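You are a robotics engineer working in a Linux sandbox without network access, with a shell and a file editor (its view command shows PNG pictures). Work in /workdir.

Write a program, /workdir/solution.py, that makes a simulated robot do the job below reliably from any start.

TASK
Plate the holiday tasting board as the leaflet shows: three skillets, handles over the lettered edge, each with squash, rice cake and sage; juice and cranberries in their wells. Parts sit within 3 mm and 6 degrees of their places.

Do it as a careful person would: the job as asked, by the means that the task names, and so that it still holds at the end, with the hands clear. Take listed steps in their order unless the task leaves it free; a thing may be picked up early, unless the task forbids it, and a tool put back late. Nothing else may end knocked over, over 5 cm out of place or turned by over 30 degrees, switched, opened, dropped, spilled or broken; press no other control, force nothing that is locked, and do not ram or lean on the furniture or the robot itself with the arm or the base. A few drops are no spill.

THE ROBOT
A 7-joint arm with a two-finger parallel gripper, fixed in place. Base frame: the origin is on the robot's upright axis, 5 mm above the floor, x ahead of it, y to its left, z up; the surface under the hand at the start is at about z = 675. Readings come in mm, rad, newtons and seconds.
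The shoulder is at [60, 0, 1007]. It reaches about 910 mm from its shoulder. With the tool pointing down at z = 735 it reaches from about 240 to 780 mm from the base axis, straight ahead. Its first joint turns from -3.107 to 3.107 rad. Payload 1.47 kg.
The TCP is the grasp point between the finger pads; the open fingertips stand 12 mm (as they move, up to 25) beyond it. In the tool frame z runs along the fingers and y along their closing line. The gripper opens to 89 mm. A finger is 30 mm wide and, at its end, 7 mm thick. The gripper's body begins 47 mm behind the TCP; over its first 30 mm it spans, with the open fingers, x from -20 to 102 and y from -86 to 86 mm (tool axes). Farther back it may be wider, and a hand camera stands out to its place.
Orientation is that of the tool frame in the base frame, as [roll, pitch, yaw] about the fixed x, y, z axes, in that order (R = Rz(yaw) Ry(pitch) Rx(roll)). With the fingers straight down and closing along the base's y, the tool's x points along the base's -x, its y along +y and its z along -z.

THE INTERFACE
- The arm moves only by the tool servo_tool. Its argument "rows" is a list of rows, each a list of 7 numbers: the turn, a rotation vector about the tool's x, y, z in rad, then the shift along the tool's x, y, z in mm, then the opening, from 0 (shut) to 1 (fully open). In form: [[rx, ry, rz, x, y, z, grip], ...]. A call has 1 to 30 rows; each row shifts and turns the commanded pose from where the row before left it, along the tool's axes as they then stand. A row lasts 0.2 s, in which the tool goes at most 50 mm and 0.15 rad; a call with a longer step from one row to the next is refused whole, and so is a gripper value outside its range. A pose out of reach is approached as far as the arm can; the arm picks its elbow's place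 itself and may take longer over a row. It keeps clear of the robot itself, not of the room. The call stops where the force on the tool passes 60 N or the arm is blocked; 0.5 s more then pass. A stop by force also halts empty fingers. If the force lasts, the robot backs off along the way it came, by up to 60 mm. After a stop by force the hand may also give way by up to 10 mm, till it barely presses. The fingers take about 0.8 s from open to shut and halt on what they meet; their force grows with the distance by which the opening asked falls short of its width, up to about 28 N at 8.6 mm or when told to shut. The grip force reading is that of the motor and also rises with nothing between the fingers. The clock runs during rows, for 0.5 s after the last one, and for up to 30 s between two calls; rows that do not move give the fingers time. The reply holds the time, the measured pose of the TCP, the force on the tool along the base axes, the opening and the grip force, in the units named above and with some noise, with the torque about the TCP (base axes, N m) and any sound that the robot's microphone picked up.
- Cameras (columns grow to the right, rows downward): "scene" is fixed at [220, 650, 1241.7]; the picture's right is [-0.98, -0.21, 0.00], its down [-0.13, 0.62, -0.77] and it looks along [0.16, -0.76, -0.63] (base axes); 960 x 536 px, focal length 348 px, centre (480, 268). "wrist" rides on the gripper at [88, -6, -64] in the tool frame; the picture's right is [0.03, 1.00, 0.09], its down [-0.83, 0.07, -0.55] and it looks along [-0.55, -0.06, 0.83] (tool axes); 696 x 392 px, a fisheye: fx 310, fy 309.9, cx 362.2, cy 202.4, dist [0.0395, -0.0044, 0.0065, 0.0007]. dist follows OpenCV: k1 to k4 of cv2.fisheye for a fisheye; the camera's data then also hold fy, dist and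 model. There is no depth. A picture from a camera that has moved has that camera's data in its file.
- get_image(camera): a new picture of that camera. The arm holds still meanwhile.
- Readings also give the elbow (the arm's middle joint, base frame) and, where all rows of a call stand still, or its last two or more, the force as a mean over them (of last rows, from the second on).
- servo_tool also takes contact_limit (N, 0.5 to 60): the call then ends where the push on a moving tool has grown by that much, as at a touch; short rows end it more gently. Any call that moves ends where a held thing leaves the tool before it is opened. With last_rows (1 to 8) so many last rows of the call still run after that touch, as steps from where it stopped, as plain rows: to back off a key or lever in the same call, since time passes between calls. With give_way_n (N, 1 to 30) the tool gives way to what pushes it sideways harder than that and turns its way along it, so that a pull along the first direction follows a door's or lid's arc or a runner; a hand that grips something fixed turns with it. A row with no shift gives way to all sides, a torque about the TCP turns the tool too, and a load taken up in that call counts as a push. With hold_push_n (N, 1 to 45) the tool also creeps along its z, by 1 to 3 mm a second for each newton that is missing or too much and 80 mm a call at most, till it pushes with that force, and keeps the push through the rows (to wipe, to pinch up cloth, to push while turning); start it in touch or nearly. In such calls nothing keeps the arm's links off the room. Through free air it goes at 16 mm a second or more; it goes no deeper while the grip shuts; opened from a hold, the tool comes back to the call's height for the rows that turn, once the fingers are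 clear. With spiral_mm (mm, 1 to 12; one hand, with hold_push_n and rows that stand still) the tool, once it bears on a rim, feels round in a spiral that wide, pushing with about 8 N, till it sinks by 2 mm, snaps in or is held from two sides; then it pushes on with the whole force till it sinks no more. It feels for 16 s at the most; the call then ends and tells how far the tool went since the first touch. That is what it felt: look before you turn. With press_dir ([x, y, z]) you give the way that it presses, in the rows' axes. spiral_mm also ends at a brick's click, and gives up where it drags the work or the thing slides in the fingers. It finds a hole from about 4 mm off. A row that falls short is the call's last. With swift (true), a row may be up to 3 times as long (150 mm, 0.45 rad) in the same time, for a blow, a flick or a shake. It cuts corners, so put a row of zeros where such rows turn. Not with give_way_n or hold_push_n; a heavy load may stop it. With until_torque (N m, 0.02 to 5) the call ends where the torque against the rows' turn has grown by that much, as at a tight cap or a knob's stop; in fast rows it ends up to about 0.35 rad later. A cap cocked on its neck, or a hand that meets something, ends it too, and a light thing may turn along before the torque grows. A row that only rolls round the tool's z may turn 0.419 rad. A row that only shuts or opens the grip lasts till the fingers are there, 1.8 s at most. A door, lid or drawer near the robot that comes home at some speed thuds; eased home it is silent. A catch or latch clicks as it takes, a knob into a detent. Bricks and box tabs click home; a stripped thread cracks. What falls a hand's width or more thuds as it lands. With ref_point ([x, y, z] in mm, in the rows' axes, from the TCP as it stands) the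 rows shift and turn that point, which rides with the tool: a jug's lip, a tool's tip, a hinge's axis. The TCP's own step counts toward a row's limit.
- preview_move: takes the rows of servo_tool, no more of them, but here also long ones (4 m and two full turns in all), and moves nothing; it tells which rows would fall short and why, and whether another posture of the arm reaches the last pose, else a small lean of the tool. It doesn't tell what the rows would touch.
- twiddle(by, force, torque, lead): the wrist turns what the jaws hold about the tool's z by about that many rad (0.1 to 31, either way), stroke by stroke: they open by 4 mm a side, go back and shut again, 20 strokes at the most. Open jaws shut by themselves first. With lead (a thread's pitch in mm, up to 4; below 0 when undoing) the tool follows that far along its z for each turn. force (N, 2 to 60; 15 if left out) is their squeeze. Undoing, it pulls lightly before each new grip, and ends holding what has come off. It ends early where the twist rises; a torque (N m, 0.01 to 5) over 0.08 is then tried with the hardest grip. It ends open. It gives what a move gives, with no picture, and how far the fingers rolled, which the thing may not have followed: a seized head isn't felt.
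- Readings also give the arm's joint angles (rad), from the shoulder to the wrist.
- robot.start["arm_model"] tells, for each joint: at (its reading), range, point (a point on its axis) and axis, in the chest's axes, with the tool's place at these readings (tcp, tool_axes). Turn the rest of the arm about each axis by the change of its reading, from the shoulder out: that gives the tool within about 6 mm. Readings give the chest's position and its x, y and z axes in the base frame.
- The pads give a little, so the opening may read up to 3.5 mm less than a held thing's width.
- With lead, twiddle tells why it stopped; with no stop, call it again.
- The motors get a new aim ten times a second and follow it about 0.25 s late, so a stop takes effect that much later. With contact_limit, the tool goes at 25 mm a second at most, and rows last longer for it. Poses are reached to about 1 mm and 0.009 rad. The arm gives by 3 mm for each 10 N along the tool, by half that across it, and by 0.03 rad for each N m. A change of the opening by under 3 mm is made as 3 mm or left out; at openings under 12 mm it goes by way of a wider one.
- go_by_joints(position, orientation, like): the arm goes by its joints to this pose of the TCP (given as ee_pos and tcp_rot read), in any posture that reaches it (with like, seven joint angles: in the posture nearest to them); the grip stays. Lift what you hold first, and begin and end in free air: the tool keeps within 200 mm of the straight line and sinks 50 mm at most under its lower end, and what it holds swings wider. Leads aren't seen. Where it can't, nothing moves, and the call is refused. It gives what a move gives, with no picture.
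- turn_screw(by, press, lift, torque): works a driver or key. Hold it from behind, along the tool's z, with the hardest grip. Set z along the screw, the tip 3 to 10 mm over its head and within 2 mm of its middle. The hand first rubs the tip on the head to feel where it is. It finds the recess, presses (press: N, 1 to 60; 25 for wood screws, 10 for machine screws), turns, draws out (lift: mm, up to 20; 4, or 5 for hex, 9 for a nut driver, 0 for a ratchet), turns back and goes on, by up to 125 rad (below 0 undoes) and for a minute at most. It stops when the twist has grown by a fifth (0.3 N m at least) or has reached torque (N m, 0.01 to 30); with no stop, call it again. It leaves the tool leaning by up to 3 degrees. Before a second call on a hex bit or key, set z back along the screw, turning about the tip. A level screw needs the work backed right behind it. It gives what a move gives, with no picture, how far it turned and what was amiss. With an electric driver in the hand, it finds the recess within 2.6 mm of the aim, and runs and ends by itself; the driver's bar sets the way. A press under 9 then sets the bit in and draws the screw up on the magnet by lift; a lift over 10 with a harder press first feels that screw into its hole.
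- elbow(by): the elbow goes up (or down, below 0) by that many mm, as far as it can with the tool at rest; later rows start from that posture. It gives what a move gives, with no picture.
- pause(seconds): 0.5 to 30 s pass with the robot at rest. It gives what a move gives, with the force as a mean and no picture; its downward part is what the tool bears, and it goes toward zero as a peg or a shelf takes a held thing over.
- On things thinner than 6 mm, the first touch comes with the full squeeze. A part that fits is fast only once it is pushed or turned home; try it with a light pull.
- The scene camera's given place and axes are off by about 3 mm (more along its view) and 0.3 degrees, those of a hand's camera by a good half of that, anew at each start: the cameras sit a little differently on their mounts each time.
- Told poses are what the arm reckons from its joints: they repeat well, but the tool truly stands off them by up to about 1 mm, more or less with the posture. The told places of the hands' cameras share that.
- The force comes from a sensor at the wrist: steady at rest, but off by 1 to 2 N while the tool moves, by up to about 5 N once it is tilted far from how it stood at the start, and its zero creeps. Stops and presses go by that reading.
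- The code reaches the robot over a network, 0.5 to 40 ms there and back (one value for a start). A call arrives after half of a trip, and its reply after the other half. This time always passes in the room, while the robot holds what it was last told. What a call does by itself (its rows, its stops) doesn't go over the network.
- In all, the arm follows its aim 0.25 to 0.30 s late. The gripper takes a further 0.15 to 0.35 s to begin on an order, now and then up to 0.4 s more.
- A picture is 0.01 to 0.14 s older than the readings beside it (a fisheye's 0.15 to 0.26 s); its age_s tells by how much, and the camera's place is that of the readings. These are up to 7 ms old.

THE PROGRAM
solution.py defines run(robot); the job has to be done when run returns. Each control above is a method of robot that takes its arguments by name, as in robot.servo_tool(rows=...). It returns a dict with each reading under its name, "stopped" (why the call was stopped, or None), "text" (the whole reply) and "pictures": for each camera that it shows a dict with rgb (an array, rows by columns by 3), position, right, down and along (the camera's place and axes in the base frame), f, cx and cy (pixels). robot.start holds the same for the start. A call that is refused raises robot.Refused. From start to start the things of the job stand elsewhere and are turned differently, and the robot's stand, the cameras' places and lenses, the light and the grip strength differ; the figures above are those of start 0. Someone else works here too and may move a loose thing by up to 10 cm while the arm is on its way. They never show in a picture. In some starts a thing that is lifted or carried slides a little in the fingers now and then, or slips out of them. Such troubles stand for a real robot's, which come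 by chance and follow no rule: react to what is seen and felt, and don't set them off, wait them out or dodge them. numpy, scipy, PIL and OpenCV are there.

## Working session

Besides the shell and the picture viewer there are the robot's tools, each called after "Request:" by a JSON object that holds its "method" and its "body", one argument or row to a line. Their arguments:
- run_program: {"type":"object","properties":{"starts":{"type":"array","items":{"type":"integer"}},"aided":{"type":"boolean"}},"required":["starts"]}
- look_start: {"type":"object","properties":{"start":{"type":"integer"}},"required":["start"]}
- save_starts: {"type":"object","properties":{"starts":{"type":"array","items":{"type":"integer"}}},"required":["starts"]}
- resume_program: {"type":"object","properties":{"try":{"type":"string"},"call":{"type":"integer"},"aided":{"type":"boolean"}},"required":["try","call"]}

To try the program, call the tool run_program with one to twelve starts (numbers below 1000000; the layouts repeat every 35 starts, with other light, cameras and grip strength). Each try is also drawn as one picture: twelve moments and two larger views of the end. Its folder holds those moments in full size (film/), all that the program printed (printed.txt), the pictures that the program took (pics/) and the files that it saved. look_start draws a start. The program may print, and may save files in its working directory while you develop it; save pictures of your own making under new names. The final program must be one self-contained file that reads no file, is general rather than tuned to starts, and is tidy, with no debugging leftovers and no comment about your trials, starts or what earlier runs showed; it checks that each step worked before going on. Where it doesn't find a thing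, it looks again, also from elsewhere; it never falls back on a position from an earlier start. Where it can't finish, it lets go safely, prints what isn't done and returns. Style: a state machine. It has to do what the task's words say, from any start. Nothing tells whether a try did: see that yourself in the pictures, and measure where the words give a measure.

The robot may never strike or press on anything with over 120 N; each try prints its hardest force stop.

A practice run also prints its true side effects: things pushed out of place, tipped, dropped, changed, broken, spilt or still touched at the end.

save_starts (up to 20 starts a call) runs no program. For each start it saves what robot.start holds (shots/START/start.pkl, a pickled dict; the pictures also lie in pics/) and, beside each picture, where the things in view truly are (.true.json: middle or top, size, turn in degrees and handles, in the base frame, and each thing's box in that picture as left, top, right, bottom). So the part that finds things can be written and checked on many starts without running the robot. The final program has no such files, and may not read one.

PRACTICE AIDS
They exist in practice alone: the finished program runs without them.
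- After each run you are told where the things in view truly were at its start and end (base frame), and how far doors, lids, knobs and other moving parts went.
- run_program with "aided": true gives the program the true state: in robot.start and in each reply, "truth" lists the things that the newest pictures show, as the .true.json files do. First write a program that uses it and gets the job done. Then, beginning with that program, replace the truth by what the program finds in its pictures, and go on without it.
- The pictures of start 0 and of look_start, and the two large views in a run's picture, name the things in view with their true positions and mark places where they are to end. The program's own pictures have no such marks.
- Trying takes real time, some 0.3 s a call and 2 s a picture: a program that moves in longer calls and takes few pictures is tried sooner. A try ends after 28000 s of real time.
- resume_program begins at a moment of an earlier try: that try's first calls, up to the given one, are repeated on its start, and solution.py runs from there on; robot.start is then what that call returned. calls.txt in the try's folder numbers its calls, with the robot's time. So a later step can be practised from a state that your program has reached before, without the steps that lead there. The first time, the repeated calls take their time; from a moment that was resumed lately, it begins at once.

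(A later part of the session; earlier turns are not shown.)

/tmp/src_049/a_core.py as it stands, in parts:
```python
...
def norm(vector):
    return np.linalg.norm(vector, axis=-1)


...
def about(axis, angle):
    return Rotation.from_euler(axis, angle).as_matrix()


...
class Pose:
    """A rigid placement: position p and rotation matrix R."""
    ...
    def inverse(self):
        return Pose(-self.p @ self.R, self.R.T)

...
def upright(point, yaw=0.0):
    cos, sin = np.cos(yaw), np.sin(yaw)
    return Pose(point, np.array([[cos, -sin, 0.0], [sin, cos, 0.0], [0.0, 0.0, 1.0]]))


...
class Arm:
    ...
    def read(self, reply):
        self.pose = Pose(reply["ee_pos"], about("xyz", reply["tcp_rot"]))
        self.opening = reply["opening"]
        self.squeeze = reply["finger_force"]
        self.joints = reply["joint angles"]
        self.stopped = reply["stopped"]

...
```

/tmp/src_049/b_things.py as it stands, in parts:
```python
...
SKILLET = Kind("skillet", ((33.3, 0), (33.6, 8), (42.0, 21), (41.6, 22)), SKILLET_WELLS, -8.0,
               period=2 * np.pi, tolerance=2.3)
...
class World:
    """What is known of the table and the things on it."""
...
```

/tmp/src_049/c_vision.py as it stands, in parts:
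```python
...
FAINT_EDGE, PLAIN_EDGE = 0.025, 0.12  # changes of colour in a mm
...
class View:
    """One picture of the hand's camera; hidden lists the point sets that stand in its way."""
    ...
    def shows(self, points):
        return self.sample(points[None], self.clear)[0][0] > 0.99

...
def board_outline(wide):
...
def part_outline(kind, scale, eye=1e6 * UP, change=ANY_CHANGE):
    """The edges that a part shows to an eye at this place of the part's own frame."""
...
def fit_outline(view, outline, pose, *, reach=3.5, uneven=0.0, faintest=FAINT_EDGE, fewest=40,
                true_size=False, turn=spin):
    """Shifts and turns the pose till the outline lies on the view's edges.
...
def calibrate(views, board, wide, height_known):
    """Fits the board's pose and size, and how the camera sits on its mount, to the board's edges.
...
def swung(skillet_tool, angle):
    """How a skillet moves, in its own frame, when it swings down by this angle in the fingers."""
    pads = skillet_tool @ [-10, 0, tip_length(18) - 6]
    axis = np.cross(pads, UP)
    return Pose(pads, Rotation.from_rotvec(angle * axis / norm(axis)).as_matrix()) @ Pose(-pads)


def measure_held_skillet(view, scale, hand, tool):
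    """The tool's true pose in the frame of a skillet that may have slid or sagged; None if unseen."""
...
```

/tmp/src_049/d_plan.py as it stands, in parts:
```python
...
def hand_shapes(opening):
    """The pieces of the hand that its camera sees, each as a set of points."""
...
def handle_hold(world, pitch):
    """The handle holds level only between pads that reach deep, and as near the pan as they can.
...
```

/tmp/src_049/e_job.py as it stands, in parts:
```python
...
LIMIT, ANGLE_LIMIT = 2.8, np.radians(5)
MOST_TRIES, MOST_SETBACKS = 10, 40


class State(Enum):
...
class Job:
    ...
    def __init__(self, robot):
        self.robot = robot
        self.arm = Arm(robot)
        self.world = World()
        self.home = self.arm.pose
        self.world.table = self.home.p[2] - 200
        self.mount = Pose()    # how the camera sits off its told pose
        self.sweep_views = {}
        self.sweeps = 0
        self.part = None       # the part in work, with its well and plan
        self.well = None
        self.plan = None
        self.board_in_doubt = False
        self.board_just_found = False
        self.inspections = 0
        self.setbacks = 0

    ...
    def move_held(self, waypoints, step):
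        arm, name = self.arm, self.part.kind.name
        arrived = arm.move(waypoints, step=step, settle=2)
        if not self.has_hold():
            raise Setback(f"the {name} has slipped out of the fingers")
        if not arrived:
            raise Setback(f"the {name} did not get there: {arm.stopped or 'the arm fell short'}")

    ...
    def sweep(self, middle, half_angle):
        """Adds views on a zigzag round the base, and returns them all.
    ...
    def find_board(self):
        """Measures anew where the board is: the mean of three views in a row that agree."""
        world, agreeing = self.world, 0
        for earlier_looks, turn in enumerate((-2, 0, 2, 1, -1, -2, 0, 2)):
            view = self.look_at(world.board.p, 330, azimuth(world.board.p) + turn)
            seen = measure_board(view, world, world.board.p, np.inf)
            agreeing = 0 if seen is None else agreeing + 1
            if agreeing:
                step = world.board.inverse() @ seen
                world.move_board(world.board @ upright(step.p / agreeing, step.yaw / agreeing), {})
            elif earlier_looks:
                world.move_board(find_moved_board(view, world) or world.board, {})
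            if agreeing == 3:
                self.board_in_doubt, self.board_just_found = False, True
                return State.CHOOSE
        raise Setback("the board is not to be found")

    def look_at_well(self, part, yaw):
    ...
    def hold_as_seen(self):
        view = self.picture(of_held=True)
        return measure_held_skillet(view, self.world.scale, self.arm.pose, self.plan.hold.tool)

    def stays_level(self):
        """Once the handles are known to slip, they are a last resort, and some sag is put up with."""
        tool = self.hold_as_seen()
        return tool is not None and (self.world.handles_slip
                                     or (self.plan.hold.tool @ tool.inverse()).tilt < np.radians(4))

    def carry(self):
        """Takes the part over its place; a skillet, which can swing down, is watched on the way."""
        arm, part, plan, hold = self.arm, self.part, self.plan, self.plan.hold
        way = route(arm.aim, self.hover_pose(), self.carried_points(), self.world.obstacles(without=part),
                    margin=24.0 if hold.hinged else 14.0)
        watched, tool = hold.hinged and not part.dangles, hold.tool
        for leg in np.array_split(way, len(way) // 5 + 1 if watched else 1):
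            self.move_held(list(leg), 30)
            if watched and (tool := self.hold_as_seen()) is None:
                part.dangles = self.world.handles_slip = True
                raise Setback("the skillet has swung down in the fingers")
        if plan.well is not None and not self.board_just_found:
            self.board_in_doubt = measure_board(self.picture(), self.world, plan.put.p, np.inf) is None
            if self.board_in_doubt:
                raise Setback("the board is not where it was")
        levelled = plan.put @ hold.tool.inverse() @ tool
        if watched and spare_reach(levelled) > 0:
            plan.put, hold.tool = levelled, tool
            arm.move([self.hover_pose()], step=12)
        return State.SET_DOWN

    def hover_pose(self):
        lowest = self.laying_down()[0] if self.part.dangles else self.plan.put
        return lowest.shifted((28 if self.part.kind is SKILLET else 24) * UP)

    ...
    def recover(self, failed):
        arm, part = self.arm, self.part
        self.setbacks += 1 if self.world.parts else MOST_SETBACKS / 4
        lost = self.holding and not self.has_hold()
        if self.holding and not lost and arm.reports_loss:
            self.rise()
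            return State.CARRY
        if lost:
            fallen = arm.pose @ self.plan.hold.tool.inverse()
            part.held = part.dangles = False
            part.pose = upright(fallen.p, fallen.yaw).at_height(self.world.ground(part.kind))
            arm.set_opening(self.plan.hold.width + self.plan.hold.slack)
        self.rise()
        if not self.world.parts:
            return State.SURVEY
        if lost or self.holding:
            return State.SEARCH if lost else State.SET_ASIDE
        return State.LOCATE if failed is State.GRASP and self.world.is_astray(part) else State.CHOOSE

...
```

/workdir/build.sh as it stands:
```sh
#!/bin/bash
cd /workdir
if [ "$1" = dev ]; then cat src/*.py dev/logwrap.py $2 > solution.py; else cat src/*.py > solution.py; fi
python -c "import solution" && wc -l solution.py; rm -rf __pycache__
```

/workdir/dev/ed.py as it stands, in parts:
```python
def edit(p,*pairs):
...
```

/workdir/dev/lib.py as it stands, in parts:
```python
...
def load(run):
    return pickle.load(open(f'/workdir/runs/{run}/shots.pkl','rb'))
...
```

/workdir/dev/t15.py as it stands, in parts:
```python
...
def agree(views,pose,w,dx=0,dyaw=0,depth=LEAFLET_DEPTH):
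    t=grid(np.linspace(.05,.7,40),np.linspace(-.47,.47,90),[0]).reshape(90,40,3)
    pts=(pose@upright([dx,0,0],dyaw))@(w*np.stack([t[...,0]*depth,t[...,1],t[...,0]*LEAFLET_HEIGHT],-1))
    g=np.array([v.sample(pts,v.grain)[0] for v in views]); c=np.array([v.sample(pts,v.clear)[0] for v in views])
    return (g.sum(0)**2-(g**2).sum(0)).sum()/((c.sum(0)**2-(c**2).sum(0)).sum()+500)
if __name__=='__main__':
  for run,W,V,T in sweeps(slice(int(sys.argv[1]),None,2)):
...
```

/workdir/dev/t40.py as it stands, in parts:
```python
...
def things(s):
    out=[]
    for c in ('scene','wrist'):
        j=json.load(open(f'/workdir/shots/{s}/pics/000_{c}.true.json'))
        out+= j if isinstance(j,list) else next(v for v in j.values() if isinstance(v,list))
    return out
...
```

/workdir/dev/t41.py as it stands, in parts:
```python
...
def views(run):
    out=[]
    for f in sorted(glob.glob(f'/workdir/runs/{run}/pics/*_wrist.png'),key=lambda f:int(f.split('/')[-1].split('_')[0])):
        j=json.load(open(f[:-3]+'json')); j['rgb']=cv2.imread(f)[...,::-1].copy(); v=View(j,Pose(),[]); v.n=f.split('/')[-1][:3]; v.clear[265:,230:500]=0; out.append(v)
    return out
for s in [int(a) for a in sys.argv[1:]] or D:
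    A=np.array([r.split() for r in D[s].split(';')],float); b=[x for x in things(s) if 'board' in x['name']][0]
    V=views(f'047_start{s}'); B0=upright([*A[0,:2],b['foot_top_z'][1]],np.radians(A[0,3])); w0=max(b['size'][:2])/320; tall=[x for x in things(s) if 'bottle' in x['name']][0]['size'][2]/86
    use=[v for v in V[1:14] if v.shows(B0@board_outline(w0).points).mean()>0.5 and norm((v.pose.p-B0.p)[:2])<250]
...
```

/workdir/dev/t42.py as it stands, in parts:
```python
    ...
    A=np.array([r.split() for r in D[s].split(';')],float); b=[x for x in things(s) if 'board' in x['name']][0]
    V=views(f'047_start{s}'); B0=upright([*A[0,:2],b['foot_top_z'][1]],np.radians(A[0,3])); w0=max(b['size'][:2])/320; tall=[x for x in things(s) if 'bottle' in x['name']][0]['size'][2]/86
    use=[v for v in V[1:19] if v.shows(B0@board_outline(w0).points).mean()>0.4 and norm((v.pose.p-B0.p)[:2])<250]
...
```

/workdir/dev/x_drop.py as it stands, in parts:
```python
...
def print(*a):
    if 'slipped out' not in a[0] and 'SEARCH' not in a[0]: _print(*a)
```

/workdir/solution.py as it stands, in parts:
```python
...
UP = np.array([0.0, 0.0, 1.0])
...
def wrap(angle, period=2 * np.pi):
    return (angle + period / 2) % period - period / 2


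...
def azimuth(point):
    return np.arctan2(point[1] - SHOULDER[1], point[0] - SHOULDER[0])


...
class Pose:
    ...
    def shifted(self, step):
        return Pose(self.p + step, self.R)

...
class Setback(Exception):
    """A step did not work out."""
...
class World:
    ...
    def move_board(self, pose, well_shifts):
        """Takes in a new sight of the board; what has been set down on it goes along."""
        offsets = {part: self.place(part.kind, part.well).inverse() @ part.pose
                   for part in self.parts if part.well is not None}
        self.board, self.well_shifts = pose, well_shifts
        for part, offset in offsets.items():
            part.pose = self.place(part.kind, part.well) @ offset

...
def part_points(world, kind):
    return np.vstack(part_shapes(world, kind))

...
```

View /workdir/runs/050_start223/film.png

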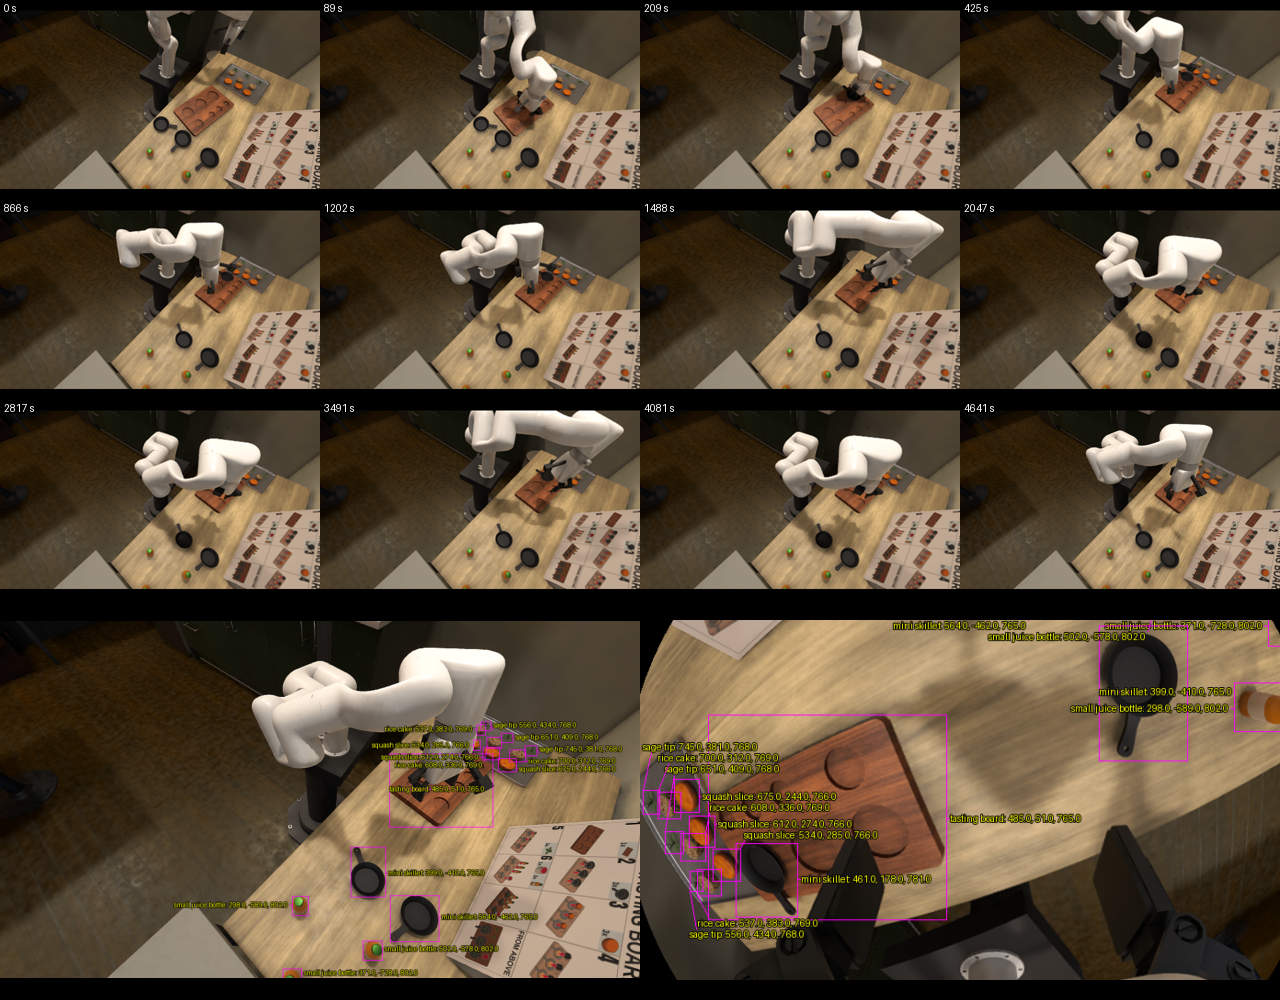

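```bash
cd /workdir; sed -n 40,150p runs/050_start223/calls.txt | grep -v preview | awk '{printf "%s:%s:%s ", $1,$2,substr($4,1,5)}'; echo; ls runs/050_start223/pics | grep wrist.png | sort -n | head -40 | tr '\n' ' '
```

```text
41:44.0:servo 42:44.1:get_i 44:46.1:servo 45:46.2:get_i 47:48.6:servo 48:48.6:get_i 50:52.1:servo 51:52.1:get_i 53:54.2:servo 54:54.2:get_i 56:57.9:servo 57:58.0:get_i 59:62.5:servo 60:62.5:get_i 62:67.0:servo 63:67.0:get_i 64:69.4:servo 66:76.1:servo 67:76.9:servo 68:82.1:servo 69:83.1:servo 70:85.3:servo 71:86.5:servo 72:88.6:servo 73:102.9:servo 75:107.8:servo 76:107.8:get_i 78:110.3:servo 79:110.3:get_i 81:113.0:servo 82:113.0:get_i 84:115.7:servo 85:115.7:get_i 87:118.2:servo 88:118.2:get_i 90:120.6:servo 91:120.6:get_i 93:123.3:servo 94:123.3:get_i 96:125.8:servo 97:125.8:get_i 99:128.3:servo 100:128.3:get_i 102:131.0:servo 103:131.0:get_i 105:133.5:servo 106:133.5:get_i 108:136.2:servo 109:136.3:get_i 111:138.9:servo 112:139.0:get_i 114:141.4:servo 115:141.5:get_i 117:143.5:servo 118:143.5:get_i 120:146.2:servo 121:146.2:get_i 123:148.7:servo 124:148.7:get_i 126:150.8:servo 127:150.8:get_i 129:170.1:servo 130:171.1:servo 131:171.1:get_i 132:173.2:servo 134:175.3:servo 135:175.3:get_i 136:177.6:servo 137:178.9:servo 138:180.0:pause 139:181.6:servo 140:181.6:get_i 141:183.5:servo 142:183.6:get_i 143:185.5:servo 144:185.5:get_i 145:187.4:servo 146:187.5:get_i 147:189.4:servo 148:189.4:get_i 149:191.3:servo 150:191.3:get_i 
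000_wrist.png 006_wrist.png 009_wrist.png 012_wrist.png 016_wrist.png 019_wrist.png 022_wrist.png 026_wrist.png 029_wrist.png 032_wrist.png 036_wrist.png 039_wrist.png 044_wrist.png 048_wrist.png 051_wrist.png 054_wrist.png 058_wrist.png 061_wrist.png 065_wrist.png 068_wrist.png 072_wrist.png 089_wrist.png 093_wrist.png 096_wrist.png 099_wrist.png 103_wrist.png 106_wrist.png 109_wrist.png 113_wrist.png 116_wrist.png 119_wrist.png 123_wrist.png 126_wrist.png 129_wrist.png 133_wrist.png 136_wrist.png 139_wrist.png 142_wrist.png 146_wrist.png 151_wrist.png 
```

```bash
cd /workdir; sed -n 150,215p runs/050_start223/calls.txt | awk '{printf "%s:%s:%s ", $1,$2,substr($4,1,2)}'; echo; python3 - <<'EOF'
import glob,cv2,json,numpy as np
P=sorted(glob.glob('runs/050_start223/pics/*_wrist.png'),key=lambda f:int(f.split('/')[-1].split('_')[0]))
T=[]
for f in P[46:55]:
    j=json.load(open(f[:-3]+'json')); print(f[-13:-10],j['position'],j['along'])
    t=cv2.resize(cv2.imread(f),None,fx=0.62,fy=0.62); cv2.putText(t,f[-13:-10],(5,25),0,0.8,(0,255,255),2); T.append(t)
cv2.imwrite('/tmp/s.png',np.vstack([np.hstack(T[i:i+3]) for i in (0,3,6)]))
EOF
```

```text
150:191.3:ge 151:191.5:ge 152:192.5:se 153:194.1:se 154:196.9:se 155:198.1:se 156:199.3:se 157:200.5:se 158:200.5:pr 159:204.3:se 160:209.4:se 161:210.4:se 162:212.5:se 163:213.7:se 164:213.8:pr 165:215.8:se 166:217.4:se 167:217.4:ge 168:217.6:pr 169:221.4:se 170:221.4:ge 171:223.6:se 172:223.6:pr 173:225.6:se 174:225.6:ge 175:227.9:se 176:229.1:se 177:230.1:pa 178:231.7:se 179:231.7:ge 180:234.2:se 181:234.3:ge 182:236.4:se 183:236.4:ge 184:238.3:se 185:238.4:ge 186:240.1:se 187:240.2:ge 188:240.3:ge 189:241.6:se 190:244.5:se 191:244.5:ge 192:247.0:se 193:247.1:ge 194:248.2:se 195:249.8:se 196:252.2:se 197:253.2:se 198:254.8:se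 199:255.8:se 200:257.3:se 201:258.3:se 202:259.8:se 203:261.0:se 204:262.2:se 205:262.3:pr 206:266.3:se 207:268.1:se 208:268.1:ge 209:268.3:pr 210:272.7:se 211:272.7:ge 212:282.9:pr 213:287.4:se 214:287.4:ge 215:299.1:pr 
172 [471.2, -54.8, 898.9] [-0.502, 0.2659, -0.823]
173 [471.3, -54.8, 899.1] [-0.5019, 0.2659, -0.8231]
191 [430.6, -35.9, 1011.0] [-0.1497, -0.2479, -0.9572]
195 [405.0, -443.2, 995.6] [-0.1081, -0.2735, -0.9558]
199 [412.7, -405.1, 888.3] [-0.1588, -0.5397, -0.8267]
204 [412.9, -405.1, 880.1] [-0.1643, -0.5423, -0.824]
207 [460.1, -325.6, 907.1] [-0.3609, -0.4264, -0.8295]
209 [483.1, -243.1, 907.0] [-0.5284, -0.1829, -0.8291]
211 [457.0, -185.5, 906.4] [-0.5435, 0.1184, -0.8311]
```

View /tmp/s.png

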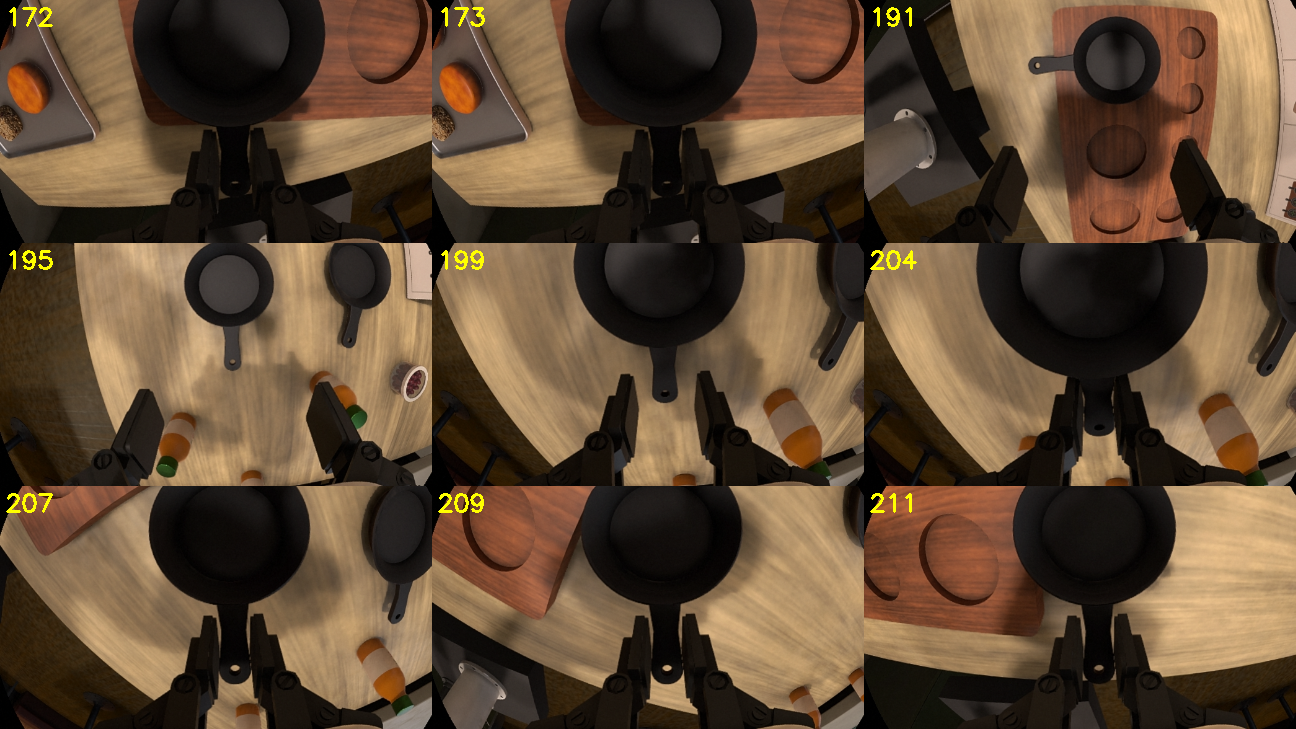

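```bash
cd /workdir; sed -n '/^def swung/,$p' src/c_vision.py; sed -n '/^def find_moved_board/,/^def calibrate/p;/^def find_board/,/^def covered/p' src/c_vision.py; sed -n '/^def route/,/^def [a-z_]*(/p' src/d_plan.py; grep -n -B8 -A3 "hinged=" src/d_plan.py
```

```text
def swung(skillet_tool, angle):
    """How a skillet moves, in its own frame, when it swings down by this angle in the fingers."""
    pads = skillet_tool @ [-10, 0, tip_length(18) - 6]
    axis = np.cross(pads, UP)
    return Pose(pads, Rotation.from_rotvec(angle * axis / norm(axis)).as_matrix()) @ Pose(-pads)


def measure_held_skillet(view, scale, hand, tool):
    """The tool's true pose in the frame of a skillet that may have slid or sagged; None if unseen."""
    pose = hand @ tool.inverse()
    outline = part_outline(SKILLET, scale, pose.inverse() @ view.pose.p)
    fits = [fit_outline(view, outline, pose @ swung(tool, angle), faintest=PLAIN_EDGE,
                        true_size=True, turn=partial(swung, tool))
            for angle in np.radians([0, 4, 8, 12, 16])]
    pose, share = max(fits, key=lambda fit: fit[1])
    return pose.inverse() @ hand if share > 0.45 else None
def find_board(views, near, half, wides):
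    """The best match for the board's wells and edges: score, pose and width factor."""
    patch = Patch(views, near, half, 2.0)
    rims = [patch.response(ring_outline(0 * UP, wide * radius))
            for wide in wides[::3] for radius in (SKILLET_WELLS[0][2], SKILLET.radius)]
    centres = patch.peaks(np.max(rims, axis=0), -1.0, 14)
    matches = []
    for wide in wides:
        for x, y, _ in SKILLET_WELLS:
            from_well = Pose([-x * wide, -y * wide, 0])
            score, pose = patch.best_match(board_outline(wide).at(from_well), centres,
                                           np.radians(np.arange(0, 360, 1.5)))
            matches.append((score, pose @ from_well, wide))
    return max(matches, key=lambda match: match[0])


def covered(view, world, parts, growth):
def find_moved_board(view, world):
    """The board's pose, if the view shows it within a hand's width of where it was."""
    patch = Patch([view], world.board.p, 360, 2.0)
    pose, outline = world.board, bare_board_outline(view, world, world.board.p, np.inf)
    for half, step, turns in ((132, 3.0, np.arange(-60, 61, 1.5)), (4, 1.0, np.arange(-2, 2.1, 0.5))):
        score, pose = patch.best_match(outline, square(pose.p, half, step).reshape(-1, 3),
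                                       pose.yaw + np.radians(turns))
    return fit_outline(view, outline, pose)[0] if score > 0.35 else None


def calibrate(views, board, wide, height_known):
def route(start, goal, points, obstacles, margin=14.0):
    """Waypoints round the base from start to goal, as low as the things in the way allow."""
    a, b = (np.array([span(pose.p), azimuth(pose.p), pose.p[2], *tool_angles(pose)])
            for pose in (start, goal))
    d = b - a
    travel = np.hypot(d[0], d[1] * max(a[0], b[0]))
    count = int(max(travel / 42, (abs(d[1] + d[3]) + norm(d[4:])) / 0.14)) + 1

    def waypoint(t, z):
        distance, angle, _, yaw, pitch, roll = a + t * d
        pose = tool_pose(polar(distance, angle, z), angle + yaw, pitch, roll)
        for _ in range(60):
            if spare_reach(pose) >= (0 if 0 < t < 1 else -4):
                break
            pose = pose.shifted(-5 * heading(angle))
        return pose

    steps = np.linspace(0, 1, count + 1)
    heights = a[2] + steps * d[2]
    if travel > 2 or count > 1:
        for _ in range(2):
            lifts = [obstacles.lift_needed(waypoint(t, z) @ points, 18.0, margin)
                     for t, z in zip(steps, heights)]
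            heights = np.maximum(heights, ndimage.maximum_filter1d(heights + lifts, 3))
    return [waypoint(t, z) for t, z in zip(steps, heights)] + [goal]


CAMERA_IN_TOOL = np.array([88.0, 0.0, -67.0])
SIGHT_IN_TOOL = np.array([-np.sin(0.33), 0.0, np.cos(0.33)])  # passes well clear of the fingers


def viewpoint(point, distance, yaw, points, obstacles):
81-    distance = 45.5 * world.wide + ahead + max(0.0, -20 * np.tan(pitch))
82-    over_edge = (BOARD_HALF[1] + SKILLET_WELLS[0][1] + 1) * world.wide - distance
83-    height = rise + 2.0
84-    if pitch >= 0:
85-        height = max(height, -SKILLET.seat * world.tall + 0.8 + max(0.0, over_edge) * np.tan(pitch))
86-    R = tool_pose(0 * UP, np.pi / 2, pitch).R
87-    width = 17.3 * world.wide
88-    return Hold(Pose([0, -distance, height] - tip_length(width) * R[:, 2], R), width, 16,
89:                4 * abs(pitch - 0.1) + 6 * pitch ** 2 + 25 * world.handles_slip, hinged=True)
90-
91-
92-def rim_hold(world, side, angle):
```

Request:
{"method": "save_starts", "body": {
  "starts": [223]
}}

```text
shots/223: start.pkl, pics/000_scene.true.json, pics/000_wrist.true.json
```

```bash
cd /workdir/dev; sed -n 72,80p ../src/d_plan.py; cat > t44.py <<'EOF'
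import sys; sys.argv=sys.argv[:1]
src=open('t41.py').read(); exec(src[:src.index('for s in [int')])
st=pickle.load(open('/workdir/shots/223/start.pkl','rb')); V=views('050_start223')
cam=Pose(st['ee_pos'],about('xyz',st['tcp_rot'])).inverse()@V[0].told
b=[x for x in things(223) if 'board' in x['name']][0]; B0=upright([439,-169,b['foot_top_z'][1]],np.radians(-113)); w0=max(b['size'][:2])/320
use=[v for v in V[1:21] if v.shows(B0@board_outline(w0).points).mean()>0.4 and norm((v.pose.p-B0.p)[:2])<250]
W=World(); W.board,W.wide,mount,_=calibrate(use,B0,w0,True); W.tall=[x for x in things(223) if 'bottle' in x['name']][0]['size'][2]/86
CASES=[]
for v in V[40:58]:
    f=f'/workdir/runs/050_start223/pics/{v.n}_wrist.png'; j=json.load(open(f[:-3]+'json')); j['rgb']=cv2.imread(f)[...,::-1].copy()
    hand=v.told@cam.inverse()
    if v.n not in('191','195','199','173'): CASES.append(('223_'+v.n,View(j,mount,[hand@h for h in hand_shapes(19)]),W.scale,hand,handle_hold(W,0.0).tool,None))
def table(view,scale,hand,tool,angles):
    pose=hand@tool.inverse(); out=[]
    for a in np.radians(angles):
        g=pose@swung(tool,a); o=part_outline(SKILLET,scale,g.inverse()@view.pose.p)
        p,s=fit_outline(view,o,g,faintest=PLAIN_EDGE,true_size=True,turn=partial(swung,tool)); out.append((s,np.degrees((pose.inverse()@p).tilt)))
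    return out
if __name__=='__main__':
  for n,v,sc,hand,tool,_ in CASES:
    r=measure_held_skillet(v,sc,hand,tool)
    print(n,r and round(np.degrees((tool@r.inverse()).tilt)),'|',*['%2.0f'%(100*s) for s,a in table(v,sc,hand,tool,range(0,84,4))])
EOF
python3 t44.py
```

```text
def handle_hold(world, pitch):
    """The handle holds level only between pads that reach deep, and as near the pan as they can.

    The camera stands over the pan, toward which a positive pitch points the fingers. Their tips
    just clear the board's edge.
    """
    ahead, rise = PAD_HALF_WIDTH * np.cos(pitch), PAD_HALF_WIDTH * abs(np.sin(pitch))
223_156 None | 10 10 10  5 15 13 63  9  8 53 16 15 14 10  6  6  8  9 10  8  7
223_161 0 | 76 76  8  8  8  8 10 17 13 15 16 14 13 12 11  8  9 10  8  9 14
223_164 0 | 76 74 13 14 12 12 17 13 16 16 16 15 11 12 10 10  9  9 10 14 12
223_166 13 | 16 35 89 89 89 89 91 13 15 18 19 12 11 11 11 10 10 15 15  9  7
223_168 13 | 17 28 84 91 91 91 91 11 12 17 18 13 13 13 10 12 10 17 18 12  9
223_170 13 | 28 32 80 87 87 87 87 11 12 13 17 16 11 11  9 12  9 16 16 14  8
223_172 13 | 34 42 86 86 86 86 34 11  6 13 16 10  9  8  6  6 16 16 18 17  8
223_204 1 | 74 74 76 20 20 12 16 12 18 19 16 17 25 20 14 10 16 10  7  8  6
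223_207 None |  7  8 11 24 20 79 79 79 79 79 23 20 18 23 23 19 19 28 26 17 11
223_209 27 | 11 15 27 27 49 81 79 81 81 79 25 22 20 22 24 14 18 16 14 14  9
223_211 27 |  5  8 20 19 64 64 66 64 64 66 23 26 20 26 19 22 20 15 15 18 17
223_213 24 | 12 17 16 21 26 67 62 67 67 62 20 18 19 15 15 14 14 11 13  9 15
223_214 24 | 13  2  2  7 69 65 63 65 65 65 11 16 13 13 17 16 12 10 10  7 10
223_217 24 |  7 20 19 16 60 60 60 59 61 62 15 14 12 17 17 16 18 14 16  6  6
```

```bash
cd /workdir/dev; python3 - <<'EOF'
from ed import edit
edit('src/e_job.py',('''        watched, tool = hold.hinged and not part.dangles, hold.tool
        for leg in np.array_split(way, len(way) // 5 + 1 if watched else 1):
            self.move_held(list(leg), 30)
            if watched and (tool := self.hold_as_seen()) is None:
                part.dangles = self.world.handles_slip = True
                raise Setback("the skillet has swung down in the fingers")
''','''        watched, tool = hold.hinged and not part.dangles, hold.tool
        if watched:
            tool = self.move_watched(way)
        else:
            self.move_held(way, 30)
'''))
edit('src/e_job.py',('''    def hover_pose(self):
''','''    def move_watched(self, way):
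        """Goes in short legs and rises by as much as the skillet sags; returns the hold as last seen."""
        arm, hold, risen = self.arm, self.plan.hold, 0.0
        for leg in np.array_split(way, (len(way) + 1) // 2):
            self.move_held([pose.shifted(risen * UP) for pose in leg], 20)
            tool = self.hold_as_seen()
            if tool is None or (hold.tool @ tool.inverse()).tilt > MOST_SAG:
                self.part.dangles = self.world.handles_slip = True
                raise Setback("the skillet has swung down in the fingers")
            sunk = -(hold.tool @ tool.inverse() @ part_points(self.world, SKILLET))[:, 2].min()
            if sunk > risen + 5:
                self.move_held([arm.aim.shifted((sunk - risen) * UP)], 12)
                risen = sunk
        return tool

    def hover_pose(self):
'''))
edit('src/e_job.py',('''MOST_TRIES, MOST_SETBACKS = 10, 40
''','''MOST_SAG = np.radians(18)
MOST_TRIES, MOST_SETBACKS = 10, 40
'''))
edit('src/e_job.py',('''        """Measures anew where the board is: the mean of three views in a row that agree."""
        world, agreeing = self.world, 0
''','''        """Measures anew where the board is: the mean of three views in a row that agree.

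        Failing that, a sweep over the table tells where to look the next time.
        """
        world, agreeing = self.world, 0
        self.board_in_doubt = True
'''))
edit('src/e_job.py',('''        raise Setback("the board is not to be found")
''','''        self.sweep_views = {}
        score, board, _ = find_board(self.sweep(azimuth(world.board.p), 75), world.board.p, 600, [world.wide])
        if score > 0.25:
            world.move_board(board, {})
        raise Setback("the board is not near where it was")
'''))
edit('src/e_job.py',('''        self.setbacks += 1 if self.world.parts else MOST_SETBACKS / 4
''','''        self.setbacks += 1 if self.world.parts and failed is not State.FIND_BOARD else MOST_SETBACKS / 4
'''))
EOF
cat > t45.py <<'EOF'
src=open('t44.py').read(); exec(src[:src.index('CASES=[]')])
for v in V: v.pose=v.told@mount
s,b,_=find_board(V[60:66],W.board.p,600,[W.wide]); print('223 moved board: %.2f'%s,b.p,round(np.degrees(wrap(b.yaw)),1),'true 485 51 -105')
for s in (25,28,30):
    A=np.array([r.split() for r in D[s].split(';')],float); b=[x for x in things(s) if 'board' in x['name']][0]; U=views(f'047_start{s}')
    sc,p,_=find_board(U[-12:-8],np.array([A[0,0]+150,A[0,1]-150,b['foot_top_z'][1]]),600,[max(b['size'][:2])/320]); print(s,'full board: %.2f'%sc,(p.p-A[0,:3])[:2],round(np.degrees(wrap(p.yaw-np.radians(A[0,3])))))
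EOF
python3 t45.py; cd ..; awk 'length>110' src/*.py; ./build.sh dev
```

```text
223 moved board: 0.68 [483.95  51.52 778.  ] -105.0 true 485 51 -105
25 full board: 0.55 [2.79 0.87] 0
28 full board: 0.55 [ 3.12 -4.06] 0
30 full board: 0.49 [0.96 1.11] 0
2108 solution.py
```

Request:
{"method": "run_program", "body": {
  "starts": [223,140,18,13],
  "aided": true
}}

```text
start 223: the program ran to its end; ended at 815 s after 578 calls; force stops 0; side effects: none; picture: runs/052_start223/film.png
truly, at the start (base frame, mm): tasting board middle [439.0, -169.0, 765.0], turned -113.0 degrees; mini skillet middle [282.0, -407.0, 765.0], turned 110.0 degrees; small juice bottle middle [371.0, -728.0, 802.0], turned -15.0 degrees; squash slice middle [509.0, 150.0, 766.0], turned -175.0 degrees; rice cake middle [508.0, 249.0, 769.0], turned 0.0 degrees; sage tip middle [527.0, 313.0, 768.0], turned -62.0 degrees; mini skillet middle [405.0, -449.0, 765.0], turned -12.0 degrees; small juice bottle middle [298.0, -589.0, 802.0], turned 37.0 degrees; squash slice middle [588.0, 144.0, 766.0], turned 147.0 degrees; rice cake middle [581.0, 205.0, 769.0], turned 147.0 degrees; sage tip middle [622.0, 293.0, 768.0], turned -54.0 degrees; mini skillet middle [564.0, -462.0, 765.0], turned -23.0 degrees; small juice bottle middle [502.0, -578.0, 802.0], turned 79.0 degrees; squash slice middle [653.0, 117.0, 766.0], turned 26.0 degrees; rice cake middle [674.0, 187.0, 769.0], turned -48.0 degrees; sage tip middle [717.0, 272.0, 768.0], turned -46.0 degrees
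truly, at the end (base frame, mm): tasting board middle [439.0, -169.0, 765.0], turned -113.0 degrees; mini skillet middle [432.0, -40.0, 781.0], turned -113.0 degrees; small juice bottle middle [552.0, -64.0, 817.0], turned -8.0 degrees; squash slice middle [456.0, -49.0, 782.0], turned 178.0 degrees; rice cake middle [454.0, -49.0, 803.0], turned -4.0 degrees; sage tip middle [455.0, -50.0, 825.0], turned -113.0 degrees; mini skillet middle [342.0, -253.0, 781.0], turned -113.0 degrees; small juice bottle middle [498.0, -193.0, 817.0], turned 45.0 degrees; squash slice middle [411.0, -158.0, 782.0], turned 155.0 degrees; rice cake middle [410.0, -157.0, 803.0], turned 140.0 degrees; sage tip middle [410.0, -157.0, 825.0], turned -113.0 degrees; mini skillet middle [387.0, -147.0, 781.0], turned -116.0 degrees; small juice bottle middle [525.0, -129.0, 817.0], turned 90.0 degrees; squash slice middle [365.0, -264.0, 782.0], turned 4.0 degrees; rice cake middle [365.0, -264.0, 803.0], turned -55.0 degrees; sage tip middle [365.0, -265.0, 825.0], turned -113.0 degrees
GRASP: the skillet does not stay level when held by its handle
The board is plated.

start 140: the program ran to its end; ended at 759 s after 564 calls; force stops 0; side effects: none; picture: runs/052_start140/film.png
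truly, at the start (base frame, mm): tasting board middle [550.0, 43.0, 686.0], turned 4.0 degrees; mini skillet middle [447.0, -200.0, 686.0], turned -4.0 degrees; small juice bottle middle [490.0, -288.0, 718.0], turned 100.0 degrees; squash slice middle [431.0, 231.0, 686.0], turned 158.0 degrees; rice cake middle [444.0, 293.0, 688.0], turned -74.0 degrees; sage tip middle [429.0, 372.0, 688.0], turned -42.0 degrees; mini skillet middle [581.0, -206.0, 686.0], turned 2.0 degrees; small juice bottle middle [492.0, -362.0, 718.0], turned -1.0 degrees; squash slice middle [532.0, 252.0, 686.0], turned 39.0 degrees; rice cake middle [500.0, 307.0, 688.0], turned -29.0 degrees; sage tip middle [514.0, 384.0, 688.0], turned -34.0 degrees; mini skillet middle [733.0, -203.0, 686.0], turned -84.0 degrees; small juice bottle middle [766.0, -280.0, 718.0], turned -121.0 degrees; squash slice middle [637.0, 236.0, 686.0], turned 77.0 degrees; rice cake middle [586.0, 335.0, 688.0], turned -52.0 degrees; sage tip middle [599.0, 396.0, 688.0], turned -26.0 degrees
truly, at the end (base frame, mm): tasting board middle [492.0, 55.0, 686.0], turned 4.0 degrees; mini skillet middle [496.0, 5.0, 700.0], turned 4.0 degrees; small juice bottle middle [489.0, 110.0, 732.0], turned 103.0 degrees; squash slice middle [393.0, 20.0, 701.0], turned 147.0 degrees; rice cake middle [393.0, 20.0, 719.0], turned -85.0 degrees; sage tip middle [393.0, 20.0, 738.0], turned 4.0 degrees; mini skillet middle [597.0, 12.0, 700.0], turned 4.0 degrees; small juice bottle middle [427.0, 106.0, 732.0], turned 2.0 degrees; squash slice middle [494.0, 28.0, 701.0], turned 28.0 degrees; rice cake middle [494.0, 27.0, 719.0], turned -41.0 degrees; sage tip middle [494.0, 27.0, 738.0], turned 4.0 degrees; mini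 skillet middle [395.0, -2.0, 700.0], turned 4.0 degrees; small juice bottle middle [367.0, 102.0, 732.0], turned -177.0 degrees; squash slice middle [595.0, 34.0, 701.0], turned 66.0 degrees; rice cake middle [595.0, 35.0, 719.0], turned -63.0 degrees; sage tip middle [595.0, 35.0, 738.0], turned 4.0 degrees
CARRY: the board is not where it was
The board is plated.

start 18: the program ran to its end; ended at 891 s after 634 calls; force stops 0; side effects: none; picture: runs/052_start18/film.png
truly, at the start (base frame, mm): tasting board middle [537.0, 112.0, 712.0], turned -2.0 degrees; mini skillet middle [386.0, -149.0, 712.0], turned 8.0 degrees; small juice bottle middle [471.0, -301.0, 744.0], turned 105.0 degrees; squash slice middle [395.0, 305.0, 713.0], turned 132.0 degrees; rice cake middle [384.0, 359.0, 715.0], turned 117.0 degrees; sage tip middle [385.0, 451.0, 715.0], turned -37.0 degrees; mini skillet middle [535.0, -134.0, 712.0], turned 30.0 degrees; small juice bottle middle [586.0, -304.0, 744.0], turned -87.0 degrees; squash slice middle [490.0, 335.0, 713.0], turned 0.0 degrees; rice cake middle [468.0, 400.0, 715.0], turned 103.0 degrees; sage tip middle [461.0, 469.0, 715.0], turned -29.0 degrees; mini skillet middle [672.0, -86.0, 712.0], turned -6.0 degrees; small juice bottle middle [435.0, -223.0, 744.0], turned -151.0 degrees; squash slice middle [560.0, 350.0, 713.0], turned -120.0 degrees; rice cake middle [549.0, 411.0, 715.0], turned 35.0 degrees; sage tip middle [538.0, 488.0, 715.0], turned -21.0 degrees
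truly, at the end (base frame, mm): tasting board middle [536.0, 112.0, 712.0], turned -2.0 degrees; mini skillet middle [433.0, 67.0, 726.0], turned -2.0 degrees; small juice bottle middle [478.0, 168.0, 757.0], turned 103.0 degrees; squash slice middle [633.0, 82.0, 727.0], turned 130.0 degrees; rice cake middle [436.0, 89.0, 745.0], turned 114.0 degrees; sage tip middle [436.0, 88.0, 764.0], turned -2.0 degrees; mini skillet middle [534.0, 62.0, 726.0], turned -4.0 degrees; small juice bottle middle [418.0, 170.0, 757.0], turned -88.0 degrees; squash slice middle [436.0, 88.0, 727.0], turned -4.0 degrees; rice cake middle [535.0, 83.0, 745.0], turned 101.0 degrees; sage tip middle [535.0, 85.0, 764.0], turned -2.0 degrees; mini skillet middle [633.0, 60.0, 726.0], turned -2.0 degrees; small juice bottle middle [537.0, 166.0, 757.0], turned -153.0 degrees; squash slice middle [534.0, 84.0, 727.0], turned -123.0 degrees; rice cake middle [635.0, 81.0, 745.0], turned 38.0 degrees; sage tip middle [635.0, 82.0, 764.0], turned -2.0 degrees
GRASP: the skillet does not stay level when held by its handle
CARRY: the board is not where it was
GRASP: the squash is not under the fingers
GRASP: the rice cake did not get there: stopped in row 1: the held thing left the tool; the commanded pose is now the measured one
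The board is plated.

start 13: the program ran to its end; ended at 775 s after 536 calls; force stops 0; side effects: none; picture: runs/052_start13/film.png
truly, at the start (base frame, mm): tasting board middle [439.0, -169.0, 765.0], turned -113.0 degrees; mini skillet middle [282.0, -407.0, 765.0], turned 110.0 degrees; small juice bottle middle [371.0, -728.0, 802.0], turned -15.0 degrees; squash slice middle [509.0, 150.0, 766.0], turned -175.0 degrees; rice cake middle [508.0, 249.0, 769.0], turned 0.0 degrees; sage tip middle [527.0, 313.0, 768.0], turned -62.0 degrees; mini skillet middle [405.0, -449.0, 765.0], turned -12.0 degrees; small juice bottle middle [298.0, -589.0, 802.0], turned 37.0 degrees; squash slice middle [588.0, 144.0, 766.0], turned 147.0 degrees; rice cake middle [581.0, 205.0, 769.0], turned 147.0 degrees; sage tip middle [622.0, 293.0, 768.0], turned -54.0 degrees; mini skillet middle [564.0, -462.0, 765.0], turned -23.0 degrees; small juice bottle middle [502.0, -578.0, 802.0], turned 79.0 degrees; squash slice middle [653.0, 117.0, 766.0], turned 26.0 degrees; rice cake middle [674.0, 187.0, 769.0], turned -48.0 degrees; sage tip middle [717.0, 272.0, 768.0], turned -46.0 degrees
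truly, at the end (base frame, mm): tasting board middle [439.0, -169.0, 765.0], turned -113.0 degrees; mini skillet middle [341.0, -253.0, 781.0], turned -113.0 degrees; small juice bottle middle [551.0, -65.0, 817.0], turned -7.0 degrees; squash slice middle [455.0, -50.0, 782.0], turned 179.0 degrees; rice cake middle [454.0, -50.0, 803.0], turned -7.0 degrees; sage tip middle [454.0, -50.0, 825.0], turned -112.0 degrees; mini skillet middle [387.0, -146.0, 781.0], turned -113.0 degrees; small juice bottle middle [499.0, -193.0, 817.0], turned 45.0 degrees; squash slice middle [410.0, -155.0, 782.0], turned 154.0 degrees; rice cake middle [410.0, -156.0, 803.0], turned 140.0 degrees; sage tip middle [410.0, -156.0, 825.0], turned -112.0 degrees; mini skillet middle [431.0, -40.0, 781.0], turned -113.0 degrees; small juice bottle middle [524.0, -128.0, 817.0], turned 87.0 degrees; squash slice middle [365.0, -263.0, 782.0], turned 18.0 degrees; rice cake middle [365.0, -264.0, 803.0], turned -55.0 degrees; sage tip middle [365.0, -264.0, 825.0], turned -112.0 degrees
GRASP: the skillet does not stay level when held by its handle
GRASP: the juice bottle has slipped out of the fingers
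SEARCH: looking for the juice bottle
The board is plated.
```

```bash
cd /workdir; ./build.sh; n=$(ls runs | tail -1 | cut -c1-3); echo run $n; for d in runs/${n}_*; do echo $d $(grep -E "measure_held|^SET_DOWN.*skillet|!!" $d/log.txt | awk '/measure_held/{printf "%s ",($2=="None"?"None":int($2+0.5))} /SET_DOWN/{printf "| "} /!!/{printf "! "}'); done; cd dev; python3 rep.py $n | grep -v maxN | cut -c1-200
```

```text
2010 solution.py
run 052
runs/052_start13 13 ! | | | !
runs/052_start140 1 1 1 1 1 ! 1 1 1 1 1 | 0 0 0 0 0 0 0 0 | 0 0 0 0 1 | 0 0 0 0 1 |
runs/052_start18 12 ! | 8 8 8 | | ! | | ! !
runs/052_start223 0 0 0 0 13 13 13 13 13 13 13 | 11 ! | |
052_start13 board [-0.2 -0.7] | skil 0.4 1.1 1.6 | squa 0.8/1.2 1.8/0.7 0.8/1.2 | rice 0.4/1.0 0.8/1.0 0.2/1.0 | sage 0.4/0.0 0.8/0.0 0.2/0.0 | juic 1.6 1.1 0.4
052_start140 board [-0.1 -0.4] | skil 1.2 0.9 0.6 | squa 0.6/0.6 0.8/1.5 0.0/0.6 | rice 0.6/0.0 0.3/1.0 1.0/1.0 | sage 0.6/0.0 0.3/0.0 1.0/0.0 | juic 0.7 0.6 0.3
052_start18 board [2.3 1.7] | skil 2.2 1.7 0.3 | squa 0.5/2.3 1.3/1.7 1.4/1.1 | rice 0.5/1.0 1.8/1.4 1.0/2.2 | sage 0.5/1.0 0.2/2.0 1.3/1.0 | juic 1.0 0.6 1.1
052_start223 board [-0.3 -0.4] | skil 0.9 1.1 3° 1.4 | squa 2.1/1.4 1.9/1.7 0.2/1.3 | rice 0.6/2.0 0.5/1.4 0.2/0.0 | sage 1.1/1.4 0.5/0.0 1.0/1.0 | juic 0.5 0.8 1.2
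```

```bash
cd /workdir/dev; python3 - <<'EOF'
from ed import edit
edit('src/e_job.py',('''MOST_SAG = np.radians(18)
''','''SLIGHT_SAG, MOST_SAG = np.radians(4), np.radians(18)
'''))
edit('src/e_job.py',('''        return tool is not None and (self.world.handles_slip
                                     or (self.plan.hold.tool @ tool.inverse()).tilt < np.radians(4))
''','''        return tool is not None and (self.world.handles_slip
                                     or (self.plan.hold.tool @ tool.inverse()).tilt < SLIGHT_SAG)
'''))
edit('src/e_job.py',('''            if tool is None or (hold.tool @ tool.inverse()).tilt > MOST_SAG:
''','''            if tool is None or (sag := hold.tool @ tool.inverse()).tilt > MOST_SAG:
'''))
edit('src/e_job.py',('''            sunk = -(hold.tool @ tool.inverse() @ part_points(self.world, SKILLET))[:, 2].min()
''','''            self.world.handles_slip |= sag.tilt > SLIGHT_SAG
            sunk = -(sag @ part_points(self.world, SKILLET))[:, 2].min()
'''))
EOF
cd ..; ./build.sh; rm -rf /tmp/src_053; cp -r src /tmp/src_053
```

```text
2011 solution.py
```

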